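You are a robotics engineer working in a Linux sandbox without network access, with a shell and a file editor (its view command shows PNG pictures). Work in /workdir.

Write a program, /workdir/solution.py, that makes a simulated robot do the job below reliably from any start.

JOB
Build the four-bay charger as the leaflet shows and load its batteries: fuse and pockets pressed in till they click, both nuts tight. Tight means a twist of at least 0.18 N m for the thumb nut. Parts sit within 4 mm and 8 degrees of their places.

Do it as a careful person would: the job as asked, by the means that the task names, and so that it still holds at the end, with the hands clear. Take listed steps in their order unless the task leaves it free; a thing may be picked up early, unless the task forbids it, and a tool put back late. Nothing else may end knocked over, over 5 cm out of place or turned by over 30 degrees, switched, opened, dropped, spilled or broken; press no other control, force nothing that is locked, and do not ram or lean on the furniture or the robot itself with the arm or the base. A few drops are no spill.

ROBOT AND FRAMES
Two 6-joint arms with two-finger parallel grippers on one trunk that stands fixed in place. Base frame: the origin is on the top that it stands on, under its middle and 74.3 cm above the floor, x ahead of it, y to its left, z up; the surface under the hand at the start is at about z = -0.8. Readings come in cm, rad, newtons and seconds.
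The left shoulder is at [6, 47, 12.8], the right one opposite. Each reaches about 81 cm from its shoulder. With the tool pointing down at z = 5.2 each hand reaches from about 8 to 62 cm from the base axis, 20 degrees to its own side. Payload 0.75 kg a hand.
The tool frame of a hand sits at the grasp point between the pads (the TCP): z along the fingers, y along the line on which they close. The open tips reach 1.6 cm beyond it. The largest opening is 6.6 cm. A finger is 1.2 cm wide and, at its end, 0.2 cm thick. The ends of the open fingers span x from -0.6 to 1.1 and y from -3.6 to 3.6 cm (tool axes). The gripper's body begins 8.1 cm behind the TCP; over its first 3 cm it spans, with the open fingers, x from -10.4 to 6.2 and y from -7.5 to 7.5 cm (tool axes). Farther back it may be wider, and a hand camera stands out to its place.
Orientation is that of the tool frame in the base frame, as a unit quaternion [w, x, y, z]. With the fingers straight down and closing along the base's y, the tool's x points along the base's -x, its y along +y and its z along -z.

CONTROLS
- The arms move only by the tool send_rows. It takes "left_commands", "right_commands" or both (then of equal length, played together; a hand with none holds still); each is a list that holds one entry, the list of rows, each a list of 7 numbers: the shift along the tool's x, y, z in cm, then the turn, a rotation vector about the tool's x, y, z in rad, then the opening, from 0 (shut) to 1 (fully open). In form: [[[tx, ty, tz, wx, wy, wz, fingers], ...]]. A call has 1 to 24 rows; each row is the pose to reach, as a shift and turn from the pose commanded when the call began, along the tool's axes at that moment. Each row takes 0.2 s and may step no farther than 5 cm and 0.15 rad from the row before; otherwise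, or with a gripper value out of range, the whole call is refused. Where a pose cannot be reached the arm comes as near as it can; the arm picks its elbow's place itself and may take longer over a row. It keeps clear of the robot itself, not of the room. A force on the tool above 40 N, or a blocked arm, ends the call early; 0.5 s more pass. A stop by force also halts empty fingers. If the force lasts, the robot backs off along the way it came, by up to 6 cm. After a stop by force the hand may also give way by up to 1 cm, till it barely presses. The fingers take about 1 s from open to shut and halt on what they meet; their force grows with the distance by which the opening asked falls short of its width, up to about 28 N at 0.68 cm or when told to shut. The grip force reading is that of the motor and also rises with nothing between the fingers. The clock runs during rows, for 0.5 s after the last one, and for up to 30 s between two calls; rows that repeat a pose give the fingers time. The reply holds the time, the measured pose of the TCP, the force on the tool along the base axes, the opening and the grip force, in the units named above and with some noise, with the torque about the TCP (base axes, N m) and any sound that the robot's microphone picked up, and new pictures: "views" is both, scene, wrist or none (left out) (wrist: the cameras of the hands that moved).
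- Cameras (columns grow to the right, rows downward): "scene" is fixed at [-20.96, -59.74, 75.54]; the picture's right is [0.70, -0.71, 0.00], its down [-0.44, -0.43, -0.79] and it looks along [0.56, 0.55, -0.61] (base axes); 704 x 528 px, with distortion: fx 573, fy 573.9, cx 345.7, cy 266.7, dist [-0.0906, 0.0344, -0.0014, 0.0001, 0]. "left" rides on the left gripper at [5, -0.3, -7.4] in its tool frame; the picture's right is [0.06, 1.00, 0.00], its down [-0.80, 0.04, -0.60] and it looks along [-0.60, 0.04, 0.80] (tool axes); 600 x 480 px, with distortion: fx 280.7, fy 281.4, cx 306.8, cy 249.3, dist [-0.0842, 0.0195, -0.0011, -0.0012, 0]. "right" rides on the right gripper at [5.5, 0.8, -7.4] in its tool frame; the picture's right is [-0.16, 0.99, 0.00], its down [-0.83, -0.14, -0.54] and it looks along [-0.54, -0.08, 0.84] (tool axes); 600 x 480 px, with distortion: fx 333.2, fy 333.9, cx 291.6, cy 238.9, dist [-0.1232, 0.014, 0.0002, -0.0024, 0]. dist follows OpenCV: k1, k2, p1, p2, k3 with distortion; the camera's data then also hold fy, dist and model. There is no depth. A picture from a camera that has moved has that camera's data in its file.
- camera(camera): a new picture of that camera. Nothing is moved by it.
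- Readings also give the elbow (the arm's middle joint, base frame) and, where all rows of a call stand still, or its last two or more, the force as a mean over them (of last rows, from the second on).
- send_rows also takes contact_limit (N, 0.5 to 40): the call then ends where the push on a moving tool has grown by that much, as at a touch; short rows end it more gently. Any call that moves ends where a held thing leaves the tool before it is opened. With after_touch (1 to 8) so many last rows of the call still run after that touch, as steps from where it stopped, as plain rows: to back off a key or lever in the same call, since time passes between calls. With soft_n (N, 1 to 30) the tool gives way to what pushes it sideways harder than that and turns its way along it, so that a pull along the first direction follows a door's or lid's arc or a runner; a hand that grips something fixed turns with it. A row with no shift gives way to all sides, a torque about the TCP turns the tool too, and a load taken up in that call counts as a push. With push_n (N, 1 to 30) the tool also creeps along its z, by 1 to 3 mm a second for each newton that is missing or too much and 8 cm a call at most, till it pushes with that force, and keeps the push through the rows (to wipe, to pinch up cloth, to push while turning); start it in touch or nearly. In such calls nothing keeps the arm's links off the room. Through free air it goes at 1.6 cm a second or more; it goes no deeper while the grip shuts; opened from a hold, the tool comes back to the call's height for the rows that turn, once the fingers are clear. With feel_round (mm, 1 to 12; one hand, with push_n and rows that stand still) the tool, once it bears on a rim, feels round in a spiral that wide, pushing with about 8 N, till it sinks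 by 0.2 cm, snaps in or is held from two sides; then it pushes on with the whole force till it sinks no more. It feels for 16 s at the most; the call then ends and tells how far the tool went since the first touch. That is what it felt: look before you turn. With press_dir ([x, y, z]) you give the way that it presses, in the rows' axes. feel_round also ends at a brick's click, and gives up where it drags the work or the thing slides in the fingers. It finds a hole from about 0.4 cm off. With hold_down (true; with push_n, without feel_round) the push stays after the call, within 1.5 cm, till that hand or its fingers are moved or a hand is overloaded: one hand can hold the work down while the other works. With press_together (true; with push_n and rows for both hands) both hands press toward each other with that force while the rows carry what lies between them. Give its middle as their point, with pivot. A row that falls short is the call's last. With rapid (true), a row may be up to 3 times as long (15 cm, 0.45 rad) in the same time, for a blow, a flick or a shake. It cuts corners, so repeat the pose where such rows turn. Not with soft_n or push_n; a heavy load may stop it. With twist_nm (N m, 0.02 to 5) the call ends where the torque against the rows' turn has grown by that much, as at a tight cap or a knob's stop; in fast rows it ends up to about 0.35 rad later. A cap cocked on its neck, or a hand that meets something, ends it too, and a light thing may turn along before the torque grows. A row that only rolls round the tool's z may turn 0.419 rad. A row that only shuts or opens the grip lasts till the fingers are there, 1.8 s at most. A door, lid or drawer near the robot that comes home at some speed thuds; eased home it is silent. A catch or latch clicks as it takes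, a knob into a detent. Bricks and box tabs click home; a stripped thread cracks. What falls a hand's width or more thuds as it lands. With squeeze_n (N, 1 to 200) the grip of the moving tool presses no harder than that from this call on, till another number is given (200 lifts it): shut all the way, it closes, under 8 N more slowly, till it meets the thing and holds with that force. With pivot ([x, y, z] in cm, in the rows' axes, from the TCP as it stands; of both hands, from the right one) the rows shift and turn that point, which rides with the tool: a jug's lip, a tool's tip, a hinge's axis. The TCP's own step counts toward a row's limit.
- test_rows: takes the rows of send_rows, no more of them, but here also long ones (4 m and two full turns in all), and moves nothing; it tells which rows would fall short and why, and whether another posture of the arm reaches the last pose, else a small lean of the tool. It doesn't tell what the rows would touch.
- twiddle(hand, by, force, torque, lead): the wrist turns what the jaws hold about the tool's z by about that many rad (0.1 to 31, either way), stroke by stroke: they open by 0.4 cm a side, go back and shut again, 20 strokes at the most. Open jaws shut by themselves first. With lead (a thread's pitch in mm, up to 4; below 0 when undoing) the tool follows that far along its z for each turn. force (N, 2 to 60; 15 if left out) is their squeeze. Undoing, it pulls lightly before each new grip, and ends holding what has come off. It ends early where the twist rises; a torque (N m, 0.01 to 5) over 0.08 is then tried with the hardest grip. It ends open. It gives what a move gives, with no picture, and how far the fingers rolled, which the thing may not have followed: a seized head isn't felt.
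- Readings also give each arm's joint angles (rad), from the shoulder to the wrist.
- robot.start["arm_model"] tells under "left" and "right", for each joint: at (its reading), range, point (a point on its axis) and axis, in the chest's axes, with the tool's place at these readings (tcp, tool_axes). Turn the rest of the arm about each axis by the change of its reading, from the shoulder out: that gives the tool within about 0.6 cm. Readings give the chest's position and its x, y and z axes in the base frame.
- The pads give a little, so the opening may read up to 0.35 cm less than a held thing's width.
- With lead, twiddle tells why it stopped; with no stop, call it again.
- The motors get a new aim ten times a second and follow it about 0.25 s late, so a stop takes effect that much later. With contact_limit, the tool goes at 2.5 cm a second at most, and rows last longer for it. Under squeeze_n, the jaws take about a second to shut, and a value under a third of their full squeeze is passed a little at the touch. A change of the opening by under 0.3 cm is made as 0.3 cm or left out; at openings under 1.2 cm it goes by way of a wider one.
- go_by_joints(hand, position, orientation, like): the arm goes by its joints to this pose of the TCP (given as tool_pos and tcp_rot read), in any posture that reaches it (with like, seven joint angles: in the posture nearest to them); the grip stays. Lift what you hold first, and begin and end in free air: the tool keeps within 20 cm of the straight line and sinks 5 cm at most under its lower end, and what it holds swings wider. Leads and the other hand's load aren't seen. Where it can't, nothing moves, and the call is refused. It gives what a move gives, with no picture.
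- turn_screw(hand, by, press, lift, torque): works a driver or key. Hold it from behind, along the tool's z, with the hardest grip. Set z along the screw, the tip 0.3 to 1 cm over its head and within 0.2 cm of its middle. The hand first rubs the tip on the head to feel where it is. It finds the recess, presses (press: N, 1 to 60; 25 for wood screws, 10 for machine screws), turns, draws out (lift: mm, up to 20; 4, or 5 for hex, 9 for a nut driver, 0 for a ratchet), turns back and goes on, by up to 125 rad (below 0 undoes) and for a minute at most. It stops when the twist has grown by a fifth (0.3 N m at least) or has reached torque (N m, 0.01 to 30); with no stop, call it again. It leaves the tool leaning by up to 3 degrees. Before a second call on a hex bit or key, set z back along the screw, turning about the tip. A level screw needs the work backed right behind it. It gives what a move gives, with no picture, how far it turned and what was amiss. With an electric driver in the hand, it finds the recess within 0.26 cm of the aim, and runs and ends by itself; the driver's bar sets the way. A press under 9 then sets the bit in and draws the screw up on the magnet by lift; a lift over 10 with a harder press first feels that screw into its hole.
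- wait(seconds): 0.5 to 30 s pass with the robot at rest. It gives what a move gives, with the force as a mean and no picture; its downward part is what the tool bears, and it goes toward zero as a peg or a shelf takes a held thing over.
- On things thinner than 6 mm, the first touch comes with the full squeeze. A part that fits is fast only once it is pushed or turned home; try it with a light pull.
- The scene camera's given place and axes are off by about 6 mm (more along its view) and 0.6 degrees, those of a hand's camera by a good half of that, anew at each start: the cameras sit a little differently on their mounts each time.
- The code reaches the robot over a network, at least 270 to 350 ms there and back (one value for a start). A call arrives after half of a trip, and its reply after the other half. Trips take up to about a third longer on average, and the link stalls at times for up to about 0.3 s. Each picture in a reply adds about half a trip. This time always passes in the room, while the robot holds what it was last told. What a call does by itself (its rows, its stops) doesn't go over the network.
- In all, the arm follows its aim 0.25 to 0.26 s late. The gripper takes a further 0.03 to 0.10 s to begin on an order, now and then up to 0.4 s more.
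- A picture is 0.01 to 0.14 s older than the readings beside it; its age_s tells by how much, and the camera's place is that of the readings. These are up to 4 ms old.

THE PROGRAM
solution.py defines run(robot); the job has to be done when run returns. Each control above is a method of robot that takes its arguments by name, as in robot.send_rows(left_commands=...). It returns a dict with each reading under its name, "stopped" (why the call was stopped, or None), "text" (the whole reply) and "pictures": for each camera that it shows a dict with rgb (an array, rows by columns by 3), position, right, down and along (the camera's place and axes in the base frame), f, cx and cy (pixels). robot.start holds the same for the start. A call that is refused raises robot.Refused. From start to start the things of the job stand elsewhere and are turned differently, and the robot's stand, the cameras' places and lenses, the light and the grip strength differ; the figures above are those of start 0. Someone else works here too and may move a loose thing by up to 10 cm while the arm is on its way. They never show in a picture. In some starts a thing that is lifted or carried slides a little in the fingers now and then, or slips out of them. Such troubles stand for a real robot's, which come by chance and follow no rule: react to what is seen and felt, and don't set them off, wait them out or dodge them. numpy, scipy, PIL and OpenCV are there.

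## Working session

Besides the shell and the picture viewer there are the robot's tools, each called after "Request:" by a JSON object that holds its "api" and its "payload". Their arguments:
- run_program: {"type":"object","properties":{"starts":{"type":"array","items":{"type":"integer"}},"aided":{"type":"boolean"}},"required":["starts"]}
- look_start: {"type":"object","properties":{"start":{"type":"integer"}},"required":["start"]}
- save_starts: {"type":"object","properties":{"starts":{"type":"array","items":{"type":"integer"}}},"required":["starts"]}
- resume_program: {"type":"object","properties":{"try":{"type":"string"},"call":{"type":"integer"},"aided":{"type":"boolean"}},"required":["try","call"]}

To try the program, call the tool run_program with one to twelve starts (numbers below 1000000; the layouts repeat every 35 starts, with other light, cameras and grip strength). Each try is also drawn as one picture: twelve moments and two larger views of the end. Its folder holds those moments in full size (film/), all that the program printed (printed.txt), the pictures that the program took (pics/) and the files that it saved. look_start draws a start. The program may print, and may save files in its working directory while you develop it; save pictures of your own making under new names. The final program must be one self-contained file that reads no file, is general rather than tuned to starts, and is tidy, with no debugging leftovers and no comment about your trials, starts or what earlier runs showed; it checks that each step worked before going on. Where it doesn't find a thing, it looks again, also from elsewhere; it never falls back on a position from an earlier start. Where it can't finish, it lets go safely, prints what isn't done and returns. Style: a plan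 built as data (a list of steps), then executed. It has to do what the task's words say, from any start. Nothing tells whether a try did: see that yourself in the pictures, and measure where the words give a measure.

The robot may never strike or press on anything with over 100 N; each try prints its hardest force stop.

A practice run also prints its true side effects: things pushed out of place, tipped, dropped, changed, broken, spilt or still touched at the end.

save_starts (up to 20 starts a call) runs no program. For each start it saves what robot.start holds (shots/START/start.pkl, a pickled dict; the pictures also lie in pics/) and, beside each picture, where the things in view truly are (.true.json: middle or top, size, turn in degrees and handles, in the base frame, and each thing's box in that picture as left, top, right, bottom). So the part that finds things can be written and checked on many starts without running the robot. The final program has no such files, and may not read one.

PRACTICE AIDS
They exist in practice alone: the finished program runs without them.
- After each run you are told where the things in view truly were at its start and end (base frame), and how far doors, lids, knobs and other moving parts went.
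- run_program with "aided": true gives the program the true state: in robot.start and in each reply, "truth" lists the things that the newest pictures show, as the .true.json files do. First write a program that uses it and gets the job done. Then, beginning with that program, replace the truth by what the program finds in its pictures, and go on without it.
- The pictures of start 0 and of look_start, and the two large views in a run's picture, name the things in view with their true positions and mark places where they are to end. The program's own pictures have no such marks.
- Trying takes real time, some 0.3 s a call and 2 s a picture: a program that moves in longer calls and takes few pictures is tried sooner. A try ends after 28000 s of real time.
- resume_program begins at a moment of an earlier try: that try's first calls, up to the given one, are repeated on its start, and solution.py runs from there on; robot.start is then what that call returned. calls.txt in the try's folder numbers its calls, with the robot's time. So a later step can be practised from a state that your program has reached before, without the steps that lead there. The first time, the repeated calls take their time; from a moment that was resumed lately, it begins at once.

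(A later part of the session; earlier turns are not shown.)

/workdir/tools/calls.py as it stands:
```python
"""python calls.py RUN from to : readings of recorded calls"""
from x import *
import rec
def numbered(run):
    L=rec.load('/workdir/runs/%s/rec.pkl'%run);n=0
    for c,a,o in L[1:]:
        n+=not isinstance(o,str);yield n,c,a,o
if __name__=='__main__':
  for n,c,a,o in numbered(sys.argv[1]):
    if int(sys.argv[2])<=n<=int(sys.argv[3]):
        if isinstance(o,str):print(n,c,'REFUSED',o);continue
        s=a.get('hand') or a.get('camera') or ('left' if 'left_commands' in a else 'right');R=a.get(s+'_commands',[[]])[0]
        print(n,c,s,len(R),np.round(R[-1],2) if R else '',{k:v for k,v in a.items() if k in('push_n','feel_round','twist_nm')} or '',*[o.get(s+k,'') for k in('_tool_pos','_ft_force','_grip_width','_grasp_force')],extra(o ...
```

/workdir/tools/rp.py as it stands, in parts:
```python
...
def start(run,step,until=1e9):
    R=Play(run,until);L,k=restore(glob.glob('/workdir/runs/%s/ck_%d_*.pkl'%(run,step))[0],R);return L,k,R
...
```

```bash
cd /workdir/tools; cat lg.sh ev.sh rp.py; ls ../runs/047_start78 | grep -v '^o_' | head -50; cat ../runs/047_start78/printed.txt | head -60
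```

```text
#!/bin/bash
# lg.sh RUN from [to]: compact log
awk -v a=${2:-0} -v b=${3:-99999} '$1>=a && $1<=b' /workdir/runs/$1/log.txt | sed -E 's/ +/ /g; s/\[ /[/g; s/ \]/]/g; s/([0-9])\.([] ])/\1\2/g' | grep -Ev '^ ?[0-9]+ (release|insert|lower|press) ' | cut -c1-${W:-170}
#!/bin/bash
# events only: ev.sh RUN from to
W=${W:-150} ./lg.sh $1 $2 $3 | grep -Ev ' (sight .* ok|settle|roll) '
"""offline replay from a checkpoint: L,k,R=start(run,step); stops with End at call `until`"""
from calls import *
class End(Exception):pass
class Play:
    class Refused(Exception):pass
    def __init__(s,run,until=1e9):s.L=list(numbered(run));s.n=0;s.until=until;s.i=None;s.start=rec.unpack(rec.load('/workdir/runs/%s/rec.pkl'%run)[0][2])
    def __getattr__(s,c):
        def g(**a):
            if s.i is None:s.i=min([i+1 for i,e in enumerate(s.L) if e[0]==s.n] or [0])
            if s.n>=s.until or s.i>=len(s.L):raise End()
            n,m,_,o=s.L[s.i];s.i+=1;assert m==c,(n,m,c);s.n=n
            if isinstance(o,str):raise s.Refused(o)
            s.last=o;return rec.unpack(o)
        return g
def start(run,step,until=1e9):
    R=Play(run,until);L,k=restore(glob.glob('/workdir/runs/%s/ck_%d_*.pkl'%(run,step))[0],R);return L,k,R
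def upto(run,step,until):
    L,k,R=start(run,step,until);F=Fitting(L,PLAN[k])
    try:F.run()
    except End:pass
    return F
def wrap(cls,name,fn):
    g=getattr(cls,name)
    def w(s,*a,**k):r=g(s,*a,**k);fn(s,r,*a,**k);return r
    setattr(cls,name,w)
def terrain_map(W,k=7):
    H=W.terrain.heights;im=cv2.applyColorMap(np.clip(H*9,0,255).astype(np.uint8),cv2.COLORMAP_JET);im[H==0]=255
    im=cv2.resize(im,None,fx=k,fy=k,interpolation=cv2.INTER_NEAREST)
    for t in W.things:
        if t.found:cv2.polylines(im,[cv2.convexHull((((t.body.points(t.kind.model.corners)[:,:2]-Terrain.CELLS[0,0]+.5)*k)[:,::-1]).astype(np.int32))],True,(0,0,0),1)
    return np.ascontiguousarray(im[::-1,::-1])
def why(W,t):
    P=Planner(W,t);print(t.kind.name,t.pose[:3,3],'taking',np.isfinite(P.taking).sum(1),P.taking.min(1))
    tools=t.pose@P.grips.poses
    for k in np.argsort(tools[:,2,2])[:12:2]:
      for a in W.rig.arms:
        q=a.chain.solve(tools[k]);b=np.vstack([placed_balls(tools[k],a.hand_balls(P.grips.widths[k]+.9)),a.limb_balls(q)]);g=W.terrain.gaps(b);g2=Clutter([P.clutter.boxes]).gaps(b)
        if a.chain.room(q)>-.1:print('  ',a.side,'room %.2f terrain %.2f(%d) boxes %.2f(%d) floor %.2f'%(a.chain.room(q),g.min(),g.argmin(),g2.min(),g2.argmin(),(b[:,2]-b[:,3]-W.floor).min()))
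Arm.aim_age=0
calls.txt
ck_0_95.pkl
ck_10_671.pkl
ck_11_813.pkl
ck_12_903.pkl
ck_13_972.pkl
ck_14_1019.pkl
ck_15_1072.pkl
ck_16_1130.pkl
ck_17_1160.pkl
ck_18_1321.pkl
ck_19_1431.pkl
ck_1_124.pkl
ck_2_154.pkl
ck_3_187.pkl
ck_4_218.pkl
ck_5_255.pkl
ck_6_293.pkl
ck_7_324.pkl
ck_8_449.pkl
ck_9_482.pkl
ck_hunt_1101.pkl
ck_hunt_1194.pkl
ck_hunt_1258.pkl
ck_hunt_1345.pkl
ck_hunt_1404.pkl
ck_hunt_845.pkl
film
film.png
log.txt
pics
printed.txt
rec.pkl
sights.pkl
solution.py
402 The fuse: it came down on the rim.
829 The pocket: it slipped in the fingers.
1085 The pack: it slipped in the fingers.
1271 The pack: it is not to be seen over its seat.
1326 The pack: it is not where it was.
DONE
cpu 359
```

```bash
cd /workdir/tools; cat > /tmp/t.py <<'E'
from rp import *
import re
for run in ['047_start78','047_start46','047_start48','047_start50','047_start52']:
    print(run)
    out=[]
    for st in range(20):
        try:L,k,R=start(run,st)
        except Exception as e:continue
        p=L.world.chassis.pose
        out.append('%d:(%.1f,%.1f,%.0f)'%(st,p[0,3],p[1,3],math.degrees(math.atan2(p[1,0],p[0,0]))))
    print(' '.join(out))
E
OMP_NUM_THREADS=1 python3 - < /tmp/t.py
```

```text
047_start78
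0:(19.6,-6.0,59) 1:(19.6,-6.0,59) 2:(19.6,-6.0,59) 3:(19.7,-6.0,59) 4:(19.6,-6.0,59) 5:(19.6,-6.0,59) 6:(19.6,-6.0,59) 7:(19.6,-6.0,59) 8:(19.6,-6.0,59) 9:(19.6,-6.0,59) 10:(19.5,-5.7,58) 11:(19.5,-5.6,58) 12:(19.4,-5.7,58) 13:(19.4,-5.7,58) 14:(19.4,-5.7,58) 15:(19.4,-5.7,58) 16:(19.5,-5.7,58) 17:(19.5,-5.7,58) 18:(15.7,-2.3,80) 19:(15.7,-2.2,80)
047_start46
0:(34.2,3.2,-80) 1:(34.2,3.2,-80) 2:(34.2,3.2,-80) 3:(34.2,3.2,-80) 4:(34.2,3.2,-80) 5:(34.2,3.3,-80) 6:(34.2,3.2,-80) 7:(34.2,3.3,-80) 8:(34.2,3.2,-80) 9:(34.3,3.2,-80) 10:(34.2,3.3,-80) 11:(33.7,2.8,-84) 12:(33.7,2.8,-84) 13:(33.7,2.8,-84) 14:(33.8,2.8,-84) 15:(33.8,2.8,-84) 16:(33.8,2.8,-84) 17:(33.8,2.8,-84) 18:(33.8,2.8,-84) 19:(33.8,2.7,-84)
047_start48
0:(31.4,-7.1,-98) 1:(31.4,-7.2,-98) 2:(31.5,-7.1,-98) 3:(31.5,-7.1,-98) 4:(31.5,-7.2,-98) 5:(31.5,-7.1,-98) 6:(31.5,-7.1,-98) 7:(31.5,-7.1,-98) 8:(31.5,-7.1,-98) 9:(31.7,-7.2,-98) 10:(31.6,-7.2,-98) 11:(31.4,-7.4,-100) 12:(31.4,-7.4,-100) 13:(31.3,-7.4,-100) 14:(31.3,-7.4,-100) 15:(31.3,-7.4,-100) 16:(31.4,-7.4,-100) 17:(31.4,-7.3,-100) 18:(31.4,-7.4,-100) 19:(31.3,-7.4,-100)
047_start50
0:(27.1,-12.8,-95) 1:(27.1,-12.8,-95) 2:(27.1,-12.8,-95) 3:(27.1,-12.8,-95) 4:(27.1,-12.8,-95) 5:(27.1,-12.8,-95) 6:(27.1,-12.8,-95) 7:(27.1,-12.8,-95) 8:(27.2,-12.8,-95) 9:(27.1,-12.8,-95) 10:(27.2,-12.7,-96) 11:(27.0,-12.9,-97) 12:(27.0,-12.8,-97) 13:(27.0,-12.8,-97) 14:(27.0,-12.8,-97) 15:(26.9,-12.9,-97) 16:(27.0,-12.8,-97) 17:(26.9,-12.9,-97) 18:(27.0,-12.9,-97) 19:(27.0,-12.9,-97)
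047_start52
0:(34.5,-4.5,-93) 1:(34.5,-4.5,-93) 2:(34.5,-4.5,-93) 3:(34.5,-4.5,-93) 4:(34.5,-4.5,-93) 5:(34.5,-4.5,-93) 6:(34.5,-4.4,-93) 7:(34.5,-4.4,-93) 8:(34.5,-4.5,-93) 9:(34.5,-4.5,-92) 10:(34.0,-4.2,-90) 11:(33.9,-4.3,-91) 12:(33.9,-4.3,-91) 13:(33.9,-4.3,-91) 14:(33.9,-4.3,-91) 15:(33.9,-4.3,-91) 16:(33.9,-4.3,-91) 17:(33.9,-4.4,-91) 18:(33.9,-4.4,-91) 19:(33.9,-4.3,-91)
```

```bash
cd /workdir/tools; W=170 ./lg.sh 047_start78 1160 1325 | uniq -f1 | head -90; cat shots.py | head -30; cat full.py
```

```text
1160 sight r cover ok 0.79 n229 s0.9 [-0 -0 0 -0 -0 0] T[2 0 2] t0
1160 sight l cover ok 0.76 n190 s0.5 [-0 0 0 0 0 -0] T[2 0 2] t0
1160 sight l pack ok 0.90 n202 s0.5 [-0.1 -0.2 -0.1 -0.2 0.1 0.1] T[2 1 3] t0
1160 sight r pack ok 0.85 n354 s1.5 [-0.5 -0.3 -0.2 -0.2 0.2 -0.2] T[2 1 3] t0
1160 check [0.6 0.6 0.2 -0.5 0.1 -0.2] F[0 1 -4] w3.36
1160 STEP 17
1160 CARRY pack right final from [43 -36] tilt 1 0 w1.40 cost 3.2
1165 sight r pack ok 0.69 n329 s1.6 [-1.3 -0.7 -1 -0.1 0.3 -0.2] T[1 2 5] t0
1166 settle 0 0.063
1169 grasp [0.1 -0 1.3 0 0.1 -0] w1.37
1171 sight r pack ok 0.66 n492 s0.7 [0.5 -0.6 0.2 -0.8 -0.5 -0.3] T[1 2 5] t0
1173 DROP pack [26 -4 15]
1176 !! The pack: it slipped in the fingers.
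1177 LAY_DOWN
1258 search 0.50 [26 -7 2] [0.1 0.2 -1] | 0.36 [43 -37 3] [0 -0 1] T[-43 -9 4] t0
1258 CARRY pack right final from [47 -36] tilt 15 15 w1.40 cost 3.4
1260 sight r pack ok 0.75 n351 s1.3 [-0.2 1.2 -0.1 0.5 -0.5 -0.1] T[1 2 6] t0
1261 settle 0 0.140
1264 grasp [-0.8 0 0.2 0 0.2 -0] w1.37
1266 sight r pack ok 0.67 n502 s0.7 [1.4 -0.3 -0.8 -0.5 -0.6 -0] T[1 4 5] t0
1269 sight r cover FAIL 0.04 n188 s0.4 [0 0 0 0 0 0] T[40 -34 2] t0
1269 sight r pack ok 0.67 n166 s3.9 [0.6 -0.1 -0.6 -0.7 -1.5 -0.7] T[-2 4 1] t12
1271 sight l cover FAIL 0.15 n174 s1.8 [0 0 0 0 0 0] T[40 -34 2] t0
1271 sight l pack ok 0.48 n276 s2.7 [7.8 -0.3 -1.6 -0.3 -7.9 0.3] T[-1 6 -1] t12
1271 !! The pack: it is not to be seen over its seat.
1274 sight r pack ok 0.69 n486 s3.0 [-6.3 -1 1 -0.6 6.9 0.6] T[1 2 2] t4
1291 sight l cover FAIL 0.11 n339 s2.1 [0 0 0 0 0 0] T[40 -34 2] t0
1291 sight l cover FAIL 0.07 n205 s0.7 [0 0 0 0 0 0] T[40 -34 2] t0
1291 sight l cover FAIL 0.09 n200 s0.9 [0 0 0 0 0 0] T[40 -34 2] t0
1291 sight l cover FAIL 0.13 n318 s2.5 [0 0 0 0 0 0] T[40 -34 2] t0
1291 sight l cover FAIL 0.18 n289 s0.4 [0 0 0 0 0 0] T[40 -34 2] t0
1291 sight l cover FAIL 0.21 n211 s1.8 [0 0 0 0 0 0] T[40 -34 2] t0
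1291 sight l cover FAIL 0.15 n215 s1.9 [0 0 0 0 0 0] T[40 -34 2] t0
1291 sight l cover FAIL 0.11 n339 s2.1 [0 0 0 0 0 0] T[40 -34 2] t0
1291 sight l cover FAIL 0.07 n205 s0.7 [0 0 0 0 0 0] T[40 -34 2] t0
1291 sight l cover FAIL 0.09 n200 s0.9 [0 0 0 0 0 0] T[40 -34 2] t0
1291 sight l cover FAIL 0.13 n318 s2.5 [0 0 0 0 0 0] T[40 -34 2] t0
1291 sight l cover FAIL 0.18 n289 s0.4 [0 0 0 0 0 0] T[40 -34 2] t0
1291 sight l cover FAIL 0.21 n211 s1.8 [0 0 0 0 0 0] T[40 -34 2] t0
1291 sight l cover FAIL 0.15 n215 s1.9 [0 0 0 0 0 0] T[40 -34 2] t0
1291 work seen in 0 T[40 -34 2] t0
1291 sight l cover ok 0.76 n159 s1.6 [0 -0 0 0 -0 0] T[2 0 2] t0
1291 sight l cover ok 0.81 n179 s1.5 [0 -0 0 0 -0 -0] T[2 0 2] t0
1291 sight l cover ok 0.72 n287 s1.0 [0 0 -0 0 0 0] T[2 0 2] t0
1291 sight l cover ok 0.86 n206 s1.8 [0 0 0 0 0 -0] T[2 0 2] t0
1291 sight l cover ok 0.61 n207 s1.4 [-0 -0 0 0 -0 -0] T[2 0 2] t0
1291 sight l cover ok 0.69 n208 s1.1 [-0 0 0 0 -0 0] T[2 0 2] t0
1291 sight l cover ok 0.76 n185 s1.7 [0 0 -0 0 0 0] T[2 0 2] t0
1291 work seen in 7 T[2 0 2] t0
1291 CARRY pack right final from [34 -44] tilt 20 12 w1.37 cost 3.6
1298 sight r cover ok 0.77 n191 s1.5 [0 -0 -0 -0 0 0] T[2 0 2] t0
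1298 sight r pack ok 0.73 n490 s1.8 [-0.7 0.5 0.5 0.6 0.4 -0.1] T[1 1 1] t1
1300 sight l cover ok 0.70 n210 s2.1 [-0 0 0 0 0 0] T[2 0 2] t0
1300 sight l pack ok 0.70 n452 s2.5 [-1.7 0.6 1.3 0.7 0.5 -0.1] T[0 -1 2] t1
1302 settle 1 0.065
1304 sight r cover ok 0.85 n198 s1.2 [0 -0 -0 0 0 0] T[2 0 2] t0
1304 sight l cover ok 0.69 n209 s0.9 [0 0 -0 0 0 0] T[2 0 2] t0
1304 sight l pack ok 0.67 n405 s2.0 [-0.1 0.2 -0.1 0.1 0.1 -0.1] T[1 0 2] t1
1304 sight r pack ok 0.69 n487 s1.2 [0.2 -0.1 0 0 -0.1 0.1] T[2 0 2] t1
1311 settle 7 0.013
1312 dip 1.37 [1.2 -0.6 19 -0.1 0 0] F[-1 -4 1] w1.37
1313 dip 0.35 0.08 [0.3 -0.7 12.3 -0.2 0.9 0] F[0 -1 -2] w1.37
1315 sight r cover ok 0.87 n150 s1.1 [0 0 -0 0 0 0] T[1 0 2] t0
1315 sight l cover ok 0.71 n208 s1.3 [0 0 -0 0 0 0] T[2 0 2] t0
1315 sight l pack ok 0.73 n258 s1.9 [0.1 0.2 -0.1 0.1 -0.1 -0] T[1 -1 3] t1
1315 sight r pack ok 0.71 n472 s1.2 [0.1 -0.2 -0.1 -0.2 -0 0.1] T[2 -1 3] t1
1321 sight r cover ok 0.86 n224 s1.2 [0 -0 -0 -0 0 -0] T[1 0 2] t0
1321 sight l cover ok 0.70 n208 s0.8 [0 0 -0 0 0 0] T[2 0 2] t0
1321 sight l pack ok 0.73 n355 s1.6 [-0.4 0.6 0 0.5 0.2 0.1] T[1 -1 2] t0
1321 sight r pack ok 0.75 n373 s0.7 [0.1 -0.4 0.2 -0.2 0 0] T[1 -1 3] t0
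1321 check [0.1 -0.2 0.4 0.3 0.4 -0.1] F[0 0 -3] w3.36
1321 STEP 18
1321 CARRY pack right via [17 -23] from [27 -7] tilt 54 45 w5.64 cost 21.1
"""python shots.py RUN x y z half call.. : crops about a base point from camera calls"""
from rp import *
run=sys.argv[1];p=np.array(sys.argv[2:5],float);h=float(sys.argv[5]);want=[int(a) for a in sys.argv[6:]];ims=[]
L,_,R=start(run,0)
for n,m,k,o in R.L:
    if isinstance(o,str):continue
    if m!='camera':
        if 'left_joint angles' in o:[a.read(o) for a in L.rig.arms]
        continue
    if n in want or len(want)==2 and want[0]<=n<=want[1]:
        a=L.rig.arms[k['camera']=='right'];im=rec.unpack(o)['pictures'][k['camera']]['rgb'];q=carry(inverse(a.camera.pose),p);c=a.lens.project(q);r=h*300/q[2]
        if q[2]>2 and 0<c[0]<600 and 0<c[1]<480:
            s=150/r;im=cv2.warpAffine(np.ascontiguousarray(im[...,::-1]),np.array([[s,0,150-s*c[0]],[0,s,150-s*c[1]]]),(300,300),flags=cv2.INTER_CUBIC);cv2.putText(im,str(n),(3,14),0,.5,(0,0,255));ims.append(im)
ims=ims[:8];ims+=[ims[0]*0]*(-len(ims)%4*(len(ims)>4));cv2.imwrite('/workdir/tmp/a.png',np.vstack([np.hstack(ims[i:i+4]) for i in range(0,len(ims),4)]))
"""python full.py RUN call.. : whole pictures of camera calls, half size"""
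from calls import *
want=[int(a) for a in sys.argv[2:]];ims=[]
for n,m,k,o in numbered(sys.argv[1]):
    if m=='camera' and n in want:
        im=cv2.resize(np.ascontiguousarray(rec.unpack(o)['pictures'][k['camera']]['rgb'][...,::-1]),(400,320),interpolation=cv2.INTER_AREA);cv2.putText(im,str(n),(3,14),0,.5,(0,0,255));ims.append(im)
ims+=[ims[0]*0]*(-len(ims)%4*(len(ims)>4));cv2.imwrite('/workdir/tmp/a.png',np.vstack([np.hstack(ims[i:i+4]) for i in range(0,len(ims),4)]))
```

```bash
cd /workdir/tools; cat > /tmp/t.py <<'E'
from calls import *
print([(n,k['camera']) for n,m,k,o in numbered('047_start78') if m=='camera' and 1160<=n<=1270])
E
python3 - < /tmp/t.py; python3 calls.py 047_start78 1169 1184; grep -n "DROP" -B12 -A10 tr.py | head -70
```

```text
[(1160, 'right'), (1165, 'right'), (1171, 'right'), (1180, 'right'), (1182, 'right'), (1184, 'right'), (1187, 'right'), (1189, 'right'), (1192, 'right'), (1194, 'right'), (1199, 'left'), (1201, 'left'), (1203, 'left'), (1205, 'left'), (1207, 'left'), (1210, 'left'), (1212, 'left'), (1215, 'left'), (1217, 'left'), (1219, 'left'), (1223, 'left'), (1227, 'left'), (1231, 'right'), (1234, 'right'), (1237, 'right'), (1239, 'right'), (1241, 'right'), (1243, 'right'), (1245, 'right'), (1248, 'right'), (1250, 'right'), (1252, 'right'), (1256, 'right'), (1258, 'right'), (1260, 'right'), (1266, 'right'), (1269, 'right')]
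1169 send_rows right 2 [0. 0. 0. 0. 0. 0. 0.]  [42.9, -36.05, 6.28] [3.0, 1.4, -0.4] 1.37 31.8 
1170 send_rows right 6 [ 0.15 -0.21 -3.52  0.01  0.    0.    0.  ]  [42.92, -36.07, 9.07] [-0.4, 0.5, -4.7] 1.37 31.9 
1171 camera right 0       
1172 send_rows right 14 [-26.71   7.72 -10.09   0.02  -0.04   0.4    0.  ]  [32.8, -10.02, 18.78] [-4.8, -6.0, -4.5] 1.37 32.0 
1173 send_rows right 4 [-3.4   8.19  0.76 -0.01  0.    0.11  0.  ]  [25.97, -4.21, 17.62] [-3.3, -8.0, -4.2] 1.37 32.0 
1174 send_rows right 1 [ 0.16 -0.18 -0.45  0.   -0.01 -0.    0.  ]  [26.01, -4.28, 17.72] [0.8, 1.8, -1.3] 1.37 31.9 
1175 send_rows right 2 [0.  0.  0.  0.  0.  0.  0.3]  [26.06, -4.28, 17.72] [1.2, 1.5, 0.6] 1.96 0.0 
1176 send_rows right 2 [0. 0. 0. 0. 0. 0. 0.]  [26.06, -4.28, 17.7] [0.8, 2.6, 1.3] 0.0 24.8 
1177 send_rows right 9 [-0.23 -0.19 -5.53 -0.    0.01  0.01  0.  ]  [26.05, -4.23, 23.69] [-3.9, -8.4, -4.5] 0.0 25.2 
1178 go_by_joints right 0   [26.06, -4.24, 23.78] [1.4, 2.9, 0.7] 0.0 24.9 
1179 send_rows right 8 [-2.51 10.39  5.4   0.03  0.06  0.94  1.  ]  [17.86, 2.05, 18.38] [-2.5, -10.1, -4.0] 6.55 0.0 
1180 camera right 0       
1181 send_rows right 14 [-12.64  -6.37   2.69  -0.02   0.73   1.52   1.  ]  [31.47, -1.51, 16.38] [1.9, 2.9, 3.1] 6.55 0.1 
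1182 camera right 0       
1183 send_rows right 6 [-9.31  5.78 -5.69 -0.28  0.39  0.29  1.  ]  [40.02, -10.07, 13.74] [7.2, 4.8, -0.9] 6.55 0.1 
1184 camera right 0       
58-for n in('lay_down','drag','insist'):hook(Fitting,n,None,lambda s,n=n:log('  '+n.upper()))
59-def a_call(s,r,b,c,**k):
60-    e=extra(r) if c not in('camera','test_rows') else ''
61-    if e:log('   >>',c,e)
62-hook(Rig,'call',a_call)
63-def begin(robot,ck=None):
64-    R=ROB[0]=Rec(robot)
65-    if ck:
66-        L,k=restore(glob.glob('/workdir/runs/'+ck+'_*.pkl')[0],R)
67-    else:
68-        L,k=Lookout(World(Rig(R))),0;L.survey();save((L,0),R,'0');log('size %.3f missing'%L.rig.belief.size,[t.kind.name for t in L.world.things if not t.found])
69-    return R,L,k
70:DROP=[0];RNG=np.random.default_rng();_play=Arm.play
71-def play2(s,aims,**k):
72:    if DROP[0] and s.held and sys._getframe(1).f_code.co_name=='travel' and RNG.random()<.75:
73:        DROP[0]=0;_play(s,aims[:RNG.integers(1,len(aims))]);log('DROP',s.held.kind.name,s.held.body.middle.round());s.set_opening(min(s.width+.6,6.6));s.set_opening(0)
74-    return _play(s,aims,**k)
75-Arm.play=play2
76-def drive(robot,ck=None,until=99,drops=0):
77-    t0=time.process_time();R,L,k=begin(robot,ck)
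78-    for i in range(k,min(len(PLAN),until)):
79:        DROP[0]=RNG.random()<drops*(1 if 4<=i<=10 else .5) and i!=8
80-        log('STEP',i);CUR[0]=Fitting(L,PLAN[i])
81-        try:CUR[0].run()
82-        except Trouble as e:
83-            print('GAVE UP at step',i,e)
84-            if i==8 or any(a.held for a in L.rig.arms):break
85-        except Exception:traceback.print_exc(-3,sys.stdout);break
86-        save((L,i+1),R,str(i+1))
87-    else:print('DONE')
88-    tidy_up(L,CUR[0])
89-    print('cpu %.0f'%(time.process_time()-t0))
```

```bash
cd /workdir/tools; python3 full.py 047_start78 1160 1180 1182 1184 1194 1207 1243 1269
```

```text
(no output)
```

View /workdir/tmp/a.png

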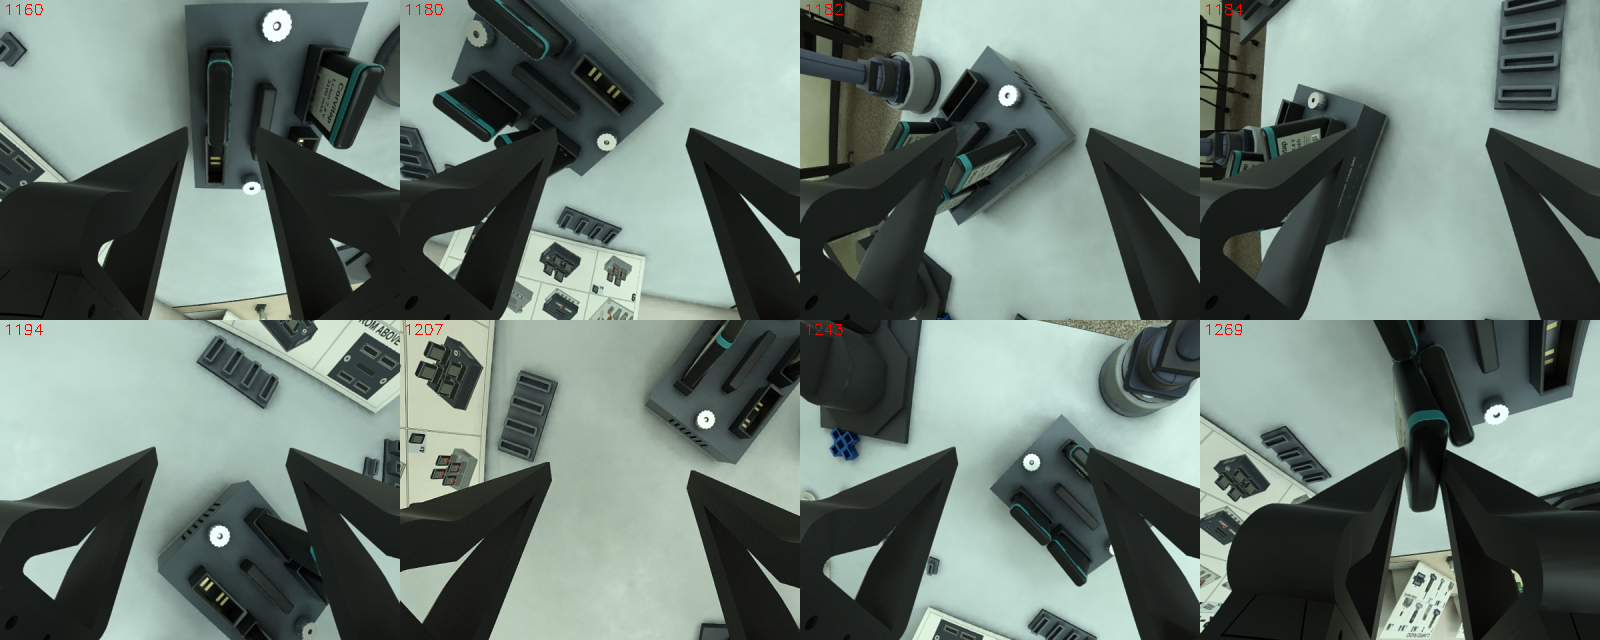

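```bash
cd /workdir; cat src/j_world.py src/l_survey.py
```

```text
# --------------------------------------------------------------------------
# The things on the bench
# --------------------------------------------------------------------------

FEET_MARGIN = 0.8    # cm that the robot keeps off the tall parts of its own body at the least
ARMS_MARGIN = 2.5    # and between its arms
LEAFLET_LEAN = 30 * DEG
UNMAPPED = [(80, 0, 60, 300, 0, 34), (90, 0, 50, 300, 0, 200), (35, -90, 70, 56, 0, 24)]
RESTING = spread((0.25, 0.25, 0.1), (0.5, 0.5, 3))    # how well a thing that has just been found is known
SHOVED = spread((0.4, 0.4, 0), (0, 0, 2))             # and the work, after it may have been pushed
RACKS = {CARD: (CARD_RACK, 3.6, 0), PACK: (PACK_RACK, 4.6, QUARTER)}    # rack, pitch of its slots, turn in a slot


class Thing:
    def __init__(self, kind, belief):
        self.kind, self.belief = kind, belief
        self.found = self.fast = self.fitted = False
        self.frame = Frame(belief, belief.table, np.eye(4), np.zeros((6, 6)))

    @property
    def pose(self):
        return self.frame.pose

    @property
    def body(self):
        return Body(self.kind.model, self.pose, self.belief.size)

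    @property
    def boxes(self):
        return boxes_at(self.pose, self.kind.middles * self.belief.size, self.kind.halves * self.belief.size)


def nearest_twin(thing, where):
    """Of the poses that look like the given one, the one that is least turned from the thing's."""
    return min(where @ thing.kind.twins, key=lambda twin: norm(between(thing.pose, twin)[3:]))


class World:
    KIT = {CHASSIS: 1, COVER: 1, PACK: 4, PACK_RACK: 1, CARD: 4, CARD_RACK: 1, SUPPLY: 1, POCKET: 4, FAN: 1,
           CAPACITOR: 1, FUSE: 1, NUT: 2, HOLDER: 1, STUD: 2}

    def __init__(self, rig):
        self.rig, self.belief = rig, rig.belief
        self.things = [Thing(kind, self.belief) for kind, count in self.KIT.items() for _ in range(count)]
        self.chassis, self.cover = self.things[:2]
        self.terrain = None
        self.feet = np.vstack([upright_boxes(np.eye(4), TRUNK)]
                              + [upright_boxes(pose(arm.chain.shoulder * (1, 1, 0)), ARM_FOOT) for arm in rig.arms])

    @property
    def floor(self):
        return self.belief.table.pose[2, 3]

    @property
    def work(self):
        """What shows of the charger."""
        return self.cover if self.cover.fitted else self.chassis

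    @property
    def shapeless(self):
        """What stands about and has no model."""
        return Clutter([self.feet], terrain=self.terrain)

    def bodies(self, *but):
        return [thing.body for thing in self.things if thing.found and thing not in but]

    def clutter(self, arm=None, but=None, reserved=(), margin=ARMS_MARGIN):
        """What is in the way; with an arm given, the other arm too.  Before the bench is mapped, all that is low."""
        others = [other.balls(other.joints.true) for other in self.rig.arms if arm and other is not arm]
        boxes = [grown(self.feet, FEET_MARGIN * (self.feet[:, 5:6] > 1.5))]
        boxes += [ball_boxes(balls + (0, 0, 0, margin)) for balls in (*others, *reserved)]
        if not self.terrain:
            return Clutter(boxes + [upright_boxes(np.eye(4), UNMAPPED)], 10.0)
        boxes += [thing.boxes for thing in self.things if thing.found and thing is not but]
        return Clutter(boxes, self.floor, self.terrain)

    def map_terrain(self, views):
        """Maps what is neither a known thing nor the robot.  What reaches to the back is a leaning leaflet."""
        cells = Terrain.CELLS
        heights = carve(views, self.bodies(), cells, self.floor) - 1.5
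        solid = ndimage.median_filter(heights, 3) > 3
        behind = np.cumsum(np.cumprod(solid[::-1], 0)[::-1], 0) * (np.abs(cells[..., 1]) < 58)
        leaflet = ndimage.maximum_filter(behind, (7, 1)) > 0
        heights = np.where(leaflet, np.minimum(heights, behind / math.tan(LEAFLET_LEAN)), heights)
        ground = np.concatenate([cells, np.full_like(cells, (self.floor + 0.5, 0))], -1)
        known = Clutter([thing.boxes for thing in self.things if thing.found]).gaps(ground)
        heights[(known < np.where(behind > 0, 1.0, 1.8)) | (heights < 1)] = 0
        heights[(Clutter([self.feet]).gaps(ground) < 2.5) | ((cells[..., 0] < 18) & (heights > 12))] = 0
        patches, _ = ndimage.label(heights > 0)
        heights[np.bincount(patches.ravel())[patches] < 4] = 0
        heights[-1] = 40
        self.terrain = Terrain(heights, self.floor)

    def sight(self, view, thing, least, fewest):
        """Fits a thing to a view; the filter learns from the fit if it is good.  Returns the fit or None."""
        belief, arm = self.belief, view.arm
        relative, jacobian = belief.relation(arm.camera, thing.frame)
        jacobian = np.vstack([jacobian, np.eye(1, Belief.ROOM)])
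        guess, radius = Body(thing.kind.model, relative, belief.size), thing.kind.model.radius
        others = [body.seen_from(arm.camera.pose) for body in self.bodies(thing) + view.other_fingers]
        others = view.fingers + nearby(guess, others)
        slack = np.diag([0.012] * 3 + [0.012 / radius] * 3 + [0.025 / radius]) ** 2
        result = fit(view.picture, guess, 2 * jacobian @ belief.covariance @ jacobian.T + slack, others, rivals=4)
        if result.match < least or result.points < fewest:
            return None
        belief.learn(jacobian, *result.told(guess, slack))
        return result

    def calibrate(self, views, least):
        """Learns the errors of the arms and the place of the work from those of the views that show it."""
        stands = [(arm.joints.read, arm.joints.load) for arm in self.rig.arms]
        corners = self.chassis.body.points(CHASSIS.middles)
        shares = [np.mean(view.window.margins(carry(inverse(view.pose), corners)) > 0) for view in views]
        waiting, used = [views[k] for k in np.argsort(shares)[::-1] if shares[k] > 0.4], []
        for view in waiting * 2:
            view.arm.stand(view.angles, view.load)
            if view not in used and self.sight(view, self.work, least, 150):
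                used.append(view)
        for arm, stand in zip(self.rig.arms, stands):
            arm.stand(*stand)
        return used

    def spot_chassis(self, views):
        """Finds the chassis before the arms are calibrated, in one view at a time."""
        middle = np.array([[28.0, y, 0.0] for y in (-10, 0, 10, 20)])
        for view in sorted(views, key=lambda one: -one.window.margins(carry(inverse(one.pose), middle)).sum()):
            for score, where in USUAL_RESTS[CHASSIS].candidates([view], BENCH, self.floor, self.belief.size, 1):
                guess = Body(CHASSIS.model, where, self.belief.size).seen_from(view.pose)
                if score > 0.45 and fit(view.picture, guess, np.pad(spread(1.2, 3), (0, 1)), view.fingers).match > 0.6:
                    self.chassis.frame.put(self.belief.table, where, spread((2, 2, 0), (0, 0, 4)))
                    self.chassis.found = self.chassis.fitted = True
                    return
        raise Trouble("the chassis is not to be seen")

    def place_studs(self):
        for stud, place in zip(self.missing(STUD), STUDS):
            where = self.chassis.pose @ pose(np.append(place, PLATE + COVER_TOP) * self.belief.size)
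            stud.frame.put(self.chassis.frame, where, spread((0.12, 0.12, 0.03), 0))
            stud.found = stud.fitted = True

    def lose(self, thing):
        """The thing is not where it was thought to be; that place is kept as a hint."""
        thing.frame.attach(self.belief.table)
        thing.found = False

    def fallen(self, thing, views, spots):
        """Where a thing that may lie in any way could be, with its middle near one of the spots."""
        kind, size, bodies = thing.kind, self.belief.size, self.bodies(thing)
        traces = [Traces(view, bodies + view.other_fingers, self.shapeless) for view in views]
        return [scrutinise(kind, where, size, witnesses(Body(kind.model, where, size), views, bodies, 6), self.floor)
                for where in hunt(kind, size, traces, spots, self.floor, 4)]

    def study(self, thing, views, guesses):
        """Finds out how a thing sits, which may be raised or tilted."""
        witnessed = witnesses(thing.body, views, self.bodies(thing), 5)
        finds = [examine(thing.kind, where, self.belief.size, witnessed[::order], level)
                 for where in guesses for order, level in ((1, True), (1, False), (-1, False))]
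        if views and all(find.score < SURE for find in finds):
            finds += self.fallen(thing, views, thing.body.points(thing.kind.shell))
        best = max(finds, key=lambda find: find.score)
        if best.score > DOUBTFUL:
            thing.frame.put(thing.frame.parent, nearest_twin(thing, best.pose), spread(0.1, 1.5))
        return best.score > DOUBTFUL

    def follow_work(self, views, corners):
        """Finds the chassis, or the cover on it, after it has been moved; what is fitted goes along."""
        top, size = self.work, self.belief.size
        loose = [thing.body for thing in self.things if thing.found and not thing.fitted]
        for _, where in USUAL_RESTS[top.kind].candidates(views, corners, top.pose[2, 3], size, 3):
            find = examine(top.kind, where, size, witnesses(Body(top.kind.model, where, size), views, loose, 5))
            if find.score > DOUBTFUL:
                moved = nearest_twin(top, find.pose) @ inverse(top.pose)
                slid = nudge(between(self.chassis.pose, moved @ self.chassis.pose) * (1, 1, 0, 0, 0, 1))
                self.chassis.frame.put(self.belief.table, self.chassis.pose @ slid, SHOVED)
                return

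    def perches(self, kind, corners):
        """Points within the corners at which the middle of a thing could be that rests on something."""
        grid = np.stack(np.meshgrid(*(np.arange(low, high, 0.6) for low, high in np.transpose(corners)),
                                    self.floor + np.arange(0.4, 17, 0.6)), -1).reshape(-1, 3)
        known = Clutter([thing.boxes for thing in self.things if thing.found], self.floor)
        grid = grid[known.gaps(dots(grid) + (0, 0, 0, kind.model.radius)) < 0.3]
        return grid[self.shapeless.gaps(dots(grid)) > 0.3]

    def missing(self, kind):
        return [thing for thing in self.things if thing.kind is kind and not thing.found]

    def taken(self, kind, where, sure=False):
        """Whether a thing at that pose would stand in something else; one that is surely seen may be in the work."""
        hosts = {thing.kind for thing in self.things if sure and thing.fitted} - {kind} | set(RACKS.get(kind, ())[:1])
        boxes = [grown(self.feet, -0.45 * sure)]
        boxes += [thing.boxes for thing in self.things if thing.found and thing.kind not in hosts]
        core = carry(where, (0.6 * kind.shell + 0.4 * kind.model.middle) * self.belief.size)
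        return Clutter(boxes).gaps(dots(core)).min() < 0

    def rack_places(self, kind, slots):
        """The poses of a thing that stands in its rack, so many pitches from the middle."""
        rack_kind, pitch, turn = RACKS.get(kind, (None, 0, 0))
        return [rack.pose @ pose(np.array([slot * pitch, 0, RACK_FLOOR]) * self.belief.size, rot(turn * Z))
                for rack in self.present(rack_kind) for slot in slots]

    def in_slot(self, thing):
        return any(norm((place - thing.pose)[:3, 3]) < 0.7 for place in self.rack_places(thing.kind, SLOTS))

    def guesses(self, rest, views, corners):
        """Poses worth trying for a thing: in and between the slots of its rack, then what looks like it from above."""
        yield from self.rack_places(rest.kind, (*SLOTS, -1, 0, 1))
        for _, where in rest.candidates(views, corners, self.floor, self.belief.size, 200):
            yield where

    def present(self, kind):
        return [thing for thing in self.things if thing.kind is kind and thing.found]

    def usual_finds(self, kind, views, corners):
        """Where the missing things of a kind could be, if they lie in their usual way."""
        size, rest, wanted, finds = self.belief.size, USUAL_RESTS[kind], len(self.missing(kind)), []
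        for where in self.guesses(rest, views, corners):
            sure = [Body(kind.model, find.pose, size) for find in finds if find.score > SURE]
            if len(sure) >= wanted or len(finds) >= wanted + 10:
                break
            body = Body(kind.model, where, size)
            if self.taken(kind, where) or any(norm(body.middle - other.middle) < 1.5 for other in sure):
                continue
            witnessed = witnesses(body, views, self.bodies(), 5)
            find = examine(kind, where, size, witnessed)
            if find.score > DOUBTFUL / 2 and rest.yaws[-1] > math.pi:
                other = examine(kind, swung(Body(kind.model, find.pose, size), math.pi * Z), size, witnessed)
                find = max(find, other, key=lambda one: one.score)
            finds.append(find)
        return finds

    def credit(self, find):
        """A find's score; less if it is perched among other things, whose own edges may mimic it."""
        lowest = carry(find.pose, find.kind.model.corners * self.belief.size)[:, 2].min()
        if self.taken(find.kind, find.pose, find.score > SURE):
            return 0.0
        return find.score if lowest < self.floor + 0.8 else 0.66 * find.score

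    def accept(self, finds, least=DOUBTFUL):
        """Takes the best of the finds for the missing things.  A fan, which looks the same on each of its edges,
        is taken to have turned no more than it must have."""
        for find in sorted(finds, key=lambda one: -one.score):
            if find.score > least and self.credit(find):
                body = Body(find.kind.model, find.pose, self.belief.size)
                alike = [swung(body, k * QUARTER * find.pose[:3, 0]) for k in range(4 if find.kind is FAN else 1)]
                for thing in self.missing(find.kind)[:1]:
                    where = min(alike, key=lambda one: norm(between(thing.pose, nearest_twin(thing, one))[3:]))
                    thing.frame.put(self.belief.table, where, RESTING)
                    thing.found = True
                    self.terrain = self.terrain and self.terrain.without(thing.boxes)

    def read_marks(self, thing, views):
        """Settles which way round a thing is; returns whether that is as it was thought."""
        witnessed, size, same = witnesses(thing.body, views, self.bodies(thing), 16), self.belief.size, True
        for evidence, axis, height in MARKS.get(thing.kind, ()):
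            swap = pose(height * size * Z, rot(math.pi * axis)) @ pose(-height * size * Z)
            if evidence(Body(thing.kind.model, thing.pose @ swap, size), witnessed) > evidence(thing.body, witnessed):
                thing.frame.relabel(swap)
                same = False
        return same
# --------------------------------------------------------------------------
# Looking round the bench
# --------------------------------------------------------------------------

class Lookout:
    """Moves the hand cameras about to find things."""

    def __init__(self, world):
        self.world, self.rig = world, world.rig

    def park(self, arm):
        home = HOME - 0.1 * np.sign(arm.chain.shoulder[1]) * np.eye(6)[0]
        try:
            if stride(arm.joints.true, home) > 6:
                arm.travel(home, self.world.clutter(arm, arm.held))
        except Trouble as trouble:
            print(f"One arm is not drawn in: {trouble}.")

    def withdraw(self, arm, thing):
        """Takes a hand up from a thing, after the other arm has made room."""
        self.park(self.rig.other(arm))
        try:
            arm.rise(self.world.clutter(arm, thing))
        except Trouble as trouble:
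            print(f"One hand is not lifted clear: {trouble}.")

    def go(self, arm, angles):
        self.park(self.rig.other(arm))
        arm.travel(angles, self.world.clutter(arm, arm.held))

    def tour(self, arm, points, distances, count):
        """Views of the points from several sides."""
        self.park(self.rig.other(arm))
        window = Window(arm, arm.fingers_seen(FULL_OPENING))
        return self.visit(arm, covering_views(arm, window, points, distances, self.world.clutter(arm), count))

    def visit(self, arm, stops):
        arm.opening, views = FULL_OPENING, []
        for angles in stops:
            try:
                arm.travel(angles, self.world.clutter(arm))
                views.append(arm.look())
            except Trouble as trouble:
                print(f"One view is left out: {trouble}.")
        return views

    def look_across(self, arm, thing, count, reserved=()):
        """Low views of a thing's broad side, from outside the balls that are reserved for the other arm."""
        window, model = Window(arm, arm.fingers_seen(FULL_OPENING)), thing.kind.model
        points = thing.body.points(self.rig.random.choice(thing.kind.shell, 16))
        across = thing.pose[:3, np.argmin((model.high - model.low)[:2])] * (not thing.kind.round)
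        return self.visit(arm, side_views(arm, window, points, across, self.world.clutter(arm, None, reserved),
                                          self.world.clutter(arm, thing, margin=0), count))

    def sweep(self, count):
        """Views of the whole bench."""
        views = []
        for arm in self.rig.free_arms:
            ys = range(-6, 70, 4) if arm.side == "left" else range(-54, 8, 4)
            points = [(x, y, 2.0) for x in range(0, 68, 4) for y in ys if x > 15 or not 37 < abs(y) < 58]
            views += self.tour(arm, np.array(points), (25, 40), count)
        return views

    def nearest_arm(self, spot):
        return min(self.rig.free_arms, key=lambda arm: norm(arm.chain.shoulder - spot) + 0.3 * norm(arm.tool.pose[:3, 3] - spot))

    def look_about(self, spot):
        """Views of the bench round a spot, and the corners of that area."""
        corners = np.clip(spot[:2] + [[-16], [16]], *BENCH)
        points = [(x, y, 2.0) for x, y in itertools.product(*np.linspace(corners[0] + 4, corners[1] - 4, 7).T)]
        return self.tour(self.nearest_arm(spot), np.array(points), (22, 32), 7), corners

    def study(self, thing, guesses):
        """Looks at a thing from several sides; returns whether it is found near one of the guesses."""
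        arm, points, views = self.nearest_arm(thing.body.middle), thing.body.points(thing.kind.shell), []
        if len(self.rig.free_arms) == 2:
            views = self.tour(arm, points, np.array([13, 20]) + thing.body.radius, 2)
        return self.world.study(thing, views + self.look_across(arm, thing, 5 - len(views)), guesses)

    def find_work(self):
        world = self.world
        views, corners = self.look_about(world.chassis.body.middle)
        world.chassis.frame.loosen(SHOVED)
        if len(world.calibrate(views, 0.52)) < 2:
            world.follow_work(views, corners)
            world.calibrate(views, 0.45)

    def find(self, kind, hint, least):
        """Looks for a missing thing: about the hint, then all over the bench, then about the likeliest spots."""
        world, missing, spots = self.world, self.world.missing(kind), [None] if hint is None else [hint, None]
        finds, seen = [], []
        while spots and not (finds and world.credit(max(finds, key=lambda find: find.score)) > least):
            spot = spots.pop(0)
            views, corners = (self.sweep(12), BENCH) if spot is None else self.look_about(spot)
            more = world.usual_finds(kind, views, corners) + world.fallen(missing[0], views, world.perches(kind, corners))
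            finds, seen = finds + list(filter(world.credit, more)), seen + views
            if spot is None:
                places = np.array([find.pose[:3, 3] for find in more])
                spots += list(distinct(places, np.array([world.credit(find) for find in more]), np.eye(3) / 10, 2))
        world.accept(finds, least)
        for thing in set(missing) - set(world.missing(kind)):
            world.read_marks(thing, seen)

    def survey(self):
        """Calibrates the arms on the chassis, finds the parts and maps what else stands about."""
        world, belief = self.world, self.rig.belief
        views = self.sweep(15)
        world.spot_chassis(views)
        for arm in self.rig.arms[::-1]:
            views += self.tour(arm, world.chassis.body.points(CHASSIS.middles), (22, 40), 5)
        unknown = belief.covariance.copy()
        world.calibrate(views, 0.58)
        belief.covariance = 0.3 * unknown
        world.calibrate(views, 0.58)
        world.place_studs()
        for kinds in ([COVER, CARD_RACK, PACK_RACK], [PACK, CARD], [HOLDER, SUPPLY, FAN, CAPACITOR, FUSE, POCKET, NUT]):
            world.accept([find for kind in kinds for find in world.usual_finds(kind, views, BENCH)])
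        for pack in world.present(PACK):
            world.read_marks(pack, views)
        world.map_terrain(views)
```

```bash
cd /workdir/tools; python3 calls.py 047_start78 1184 1258 | grep -v camera | sed -E 's/\[[^]]*\]//' | cut -c1-110
```

```text
1185 send_rows right 24   [32.11, -13.0, 13.21] [4.8, 5.7, 0.6] 6.55 0.1 
1186 send_rows right 16   [29.58, -14.74, 15.38] [2.9, 4.4, -0.2] 6.55 0.0 
1188 send_rows right 5   [26.05, -5.45, 17.54] [-1.5, -6.3, -1.9] 6.55 0.0 
1190 send_rows right 7   [23.45, -8.64, 17.49] [-1.8, -5.4, -3.0] 6.55 0.0 
1191 send_rows right 8   [20.94, -13.47, 17.37] [0.3, -0.9, 0.9] 6.55 0.0 
1193 send_rows right 12   [27.36, 6.54, 18.25] [-1.9, -12.2, -3.2] 6.55 0.1 
1195 send_rows right 24   [35.18, -42.72, 31.01] [4.0, 0.3, 4.5] 6.55 0.0 
1196 send_rows right 3   [32.78, -44.85, 30.95] [4.6, 0.2, 4.0] 6.55 0.1 
1197 go_by_joints left 0    [0.0, 0.4, 1.0] 6.59 0.0 
1198 send_rows left 15   [21.6, 50.94, 20.4] [3.9, -0.8, 1.7] 6.59 0.1 
1200 send_rows left 21   [9.32, 20.99, 20.66] [-0.1, 3.8, -1.5] 6.59 0.1 
1202 send_rows left 7   [12.33, 4.07, 20.62] [-2.0, 6.1, -3.7] 6.59 0.0 
1204 send_rows left 8   [27.84, 17.32, 23.55] [4.6, -5.1, 1.5] 6.59 0.1 
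1206 send_rows left 6   [34.06, 7.62, 24.25] [-2.7, 4.3, -2.1] 6.59 0.1 
1208 send_rows left 6   [47.3, 16.48, 28.4] [-8.4, 5.2, -6.2] 6.59 0.0 
1209 send_rows left 8   [58.69, 32.94, 22.68] [-0.4, 0.8, 1.5] 6.59 0.1 
1211 send_rows left 6   [57.23, 49.5, 19.55] [10.8, 1.0, 1.8] 6.59 0.1 
1213 send_rows left 24   [50.11, 47.55, 20.82] [10.5, -1.4, 2.4] 6.59 0.1 
1214 send_rows left 4   [49.06, 47.37, 21.38] [4.9, -0.9, -0.4] 6.59 0.0 
1216 send_rows left 8   [39.85, 27.46, 22.37] [6.3, -5.4, 2.1] 6.59 0.0 
1218 send_rows left 14   [49.63, 17.79, 19.86] [1.6, -1.1, 1.9] 6.59 0.1 
1220 go_by_joints left 0    [0.5, 0.7, -1.1] 6.59 0.0 
1221 send_rows left 24   [33.78, 57.34, 17.87] [6.0, 1.9, -0.3] 6.59 0.1 
1222 send_rows left 1   [33.37, 57.63, 17.91] [5.6, 1.4, 0.6] 6.59 0.1 
1224 send_rows left 6   [40.14, 57.78, 31.13] [-1.4, -0.3, -3.4] 6.59 0.0 
1225 send_rows left 18   [18.17, 70.32, 40.33] [0.5, 0.9, -2.7] 6.59 0.1 
1226 send_rows left 11   [9.9, 59.62, 22.04] [-1.1, 2.1, 2.7] 6.59 0.0 
1228 send_rows left 8   [14.47, 60.32, 36.35] [0.3, -1.3, -5.2] 6.59 0.0 
1229 send_rows left 21   [32.85, 44.97, 31.6] [0.4, -0.3, 2.8] 6.59 0.1 
1230 send_rows right 15   [19.64, -32.84, 22.58] [2.5, 1.2, 3.4] 6.55 0.1 
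1232 go_by_joints right 0    [0.8, 1.1, 1.1] 6.55 0.1 
1233 send_rows right 11   [42.88, -37.14, 20.67] [-5.6, 0.4, -2.2] 6.55 0.1 
1235 send_rows right 6   [51.35, -36.44, 33.71] [-6.5, -0.6, -3.7] 6.55 0.2 
1236 send_rows right 5   [52.35, -26.84, 26.83] [2.1, -0.3, 2.4] 6.55 0.1 
1238 send_rows right 6   [49.62, -13.47, 20.8] [-6.6, -4.0, -2.4] 6.55 0.0 
1240 send_rows right 9   [27.82, -4.31, 19.43] [4.4, 7.6, 0.3] 6.55 0.0 
1242 send_rows right 16   [13.9, -12.99, 23.31] [3.8, 7.5, 1.5] 6.55 0.2 
1244 send_rows right 13   [2.55, -27.15, 24.4] [-2.4, 3.4, 3.5] 6.55 0.0 
1246 send_rows right 24   [15.18, -4.62, 18.17] [0.5, -0.3, 1.6] 6.55 0.1 
1247 send_rows right 1   [15.29, -4.42, 18.08] [0.0, -0.6, 1.7] 6.55 0.0 
1249 send_rows right 15   [29.53, -17.26, 24.45] [-1.8, -4.1, -3.8] 6.55 0.0 
1251 send_rows right 11   [43.33, -0.23, 21.25] [-4.3, -6.0, -1.9] 6.55 0.0 
1253 send_rows right 14   [49.12, -36.5, 33.51] [0.6, 0.9, -3.6] 6.55 0.1 
1254 go_by_joints right 0    [0.1, 0.2, -0.3] 6.55 0.1 
1255 send_rows right 5   [49.87, -42.75, 24.05] [0.3, 0.7, 2.8] 6.55 0.1 
1257 send_rows right 11   [24.47, -49.85, 19.6] [3.3, -0.1, 3.9] 6.55 0.1 
```

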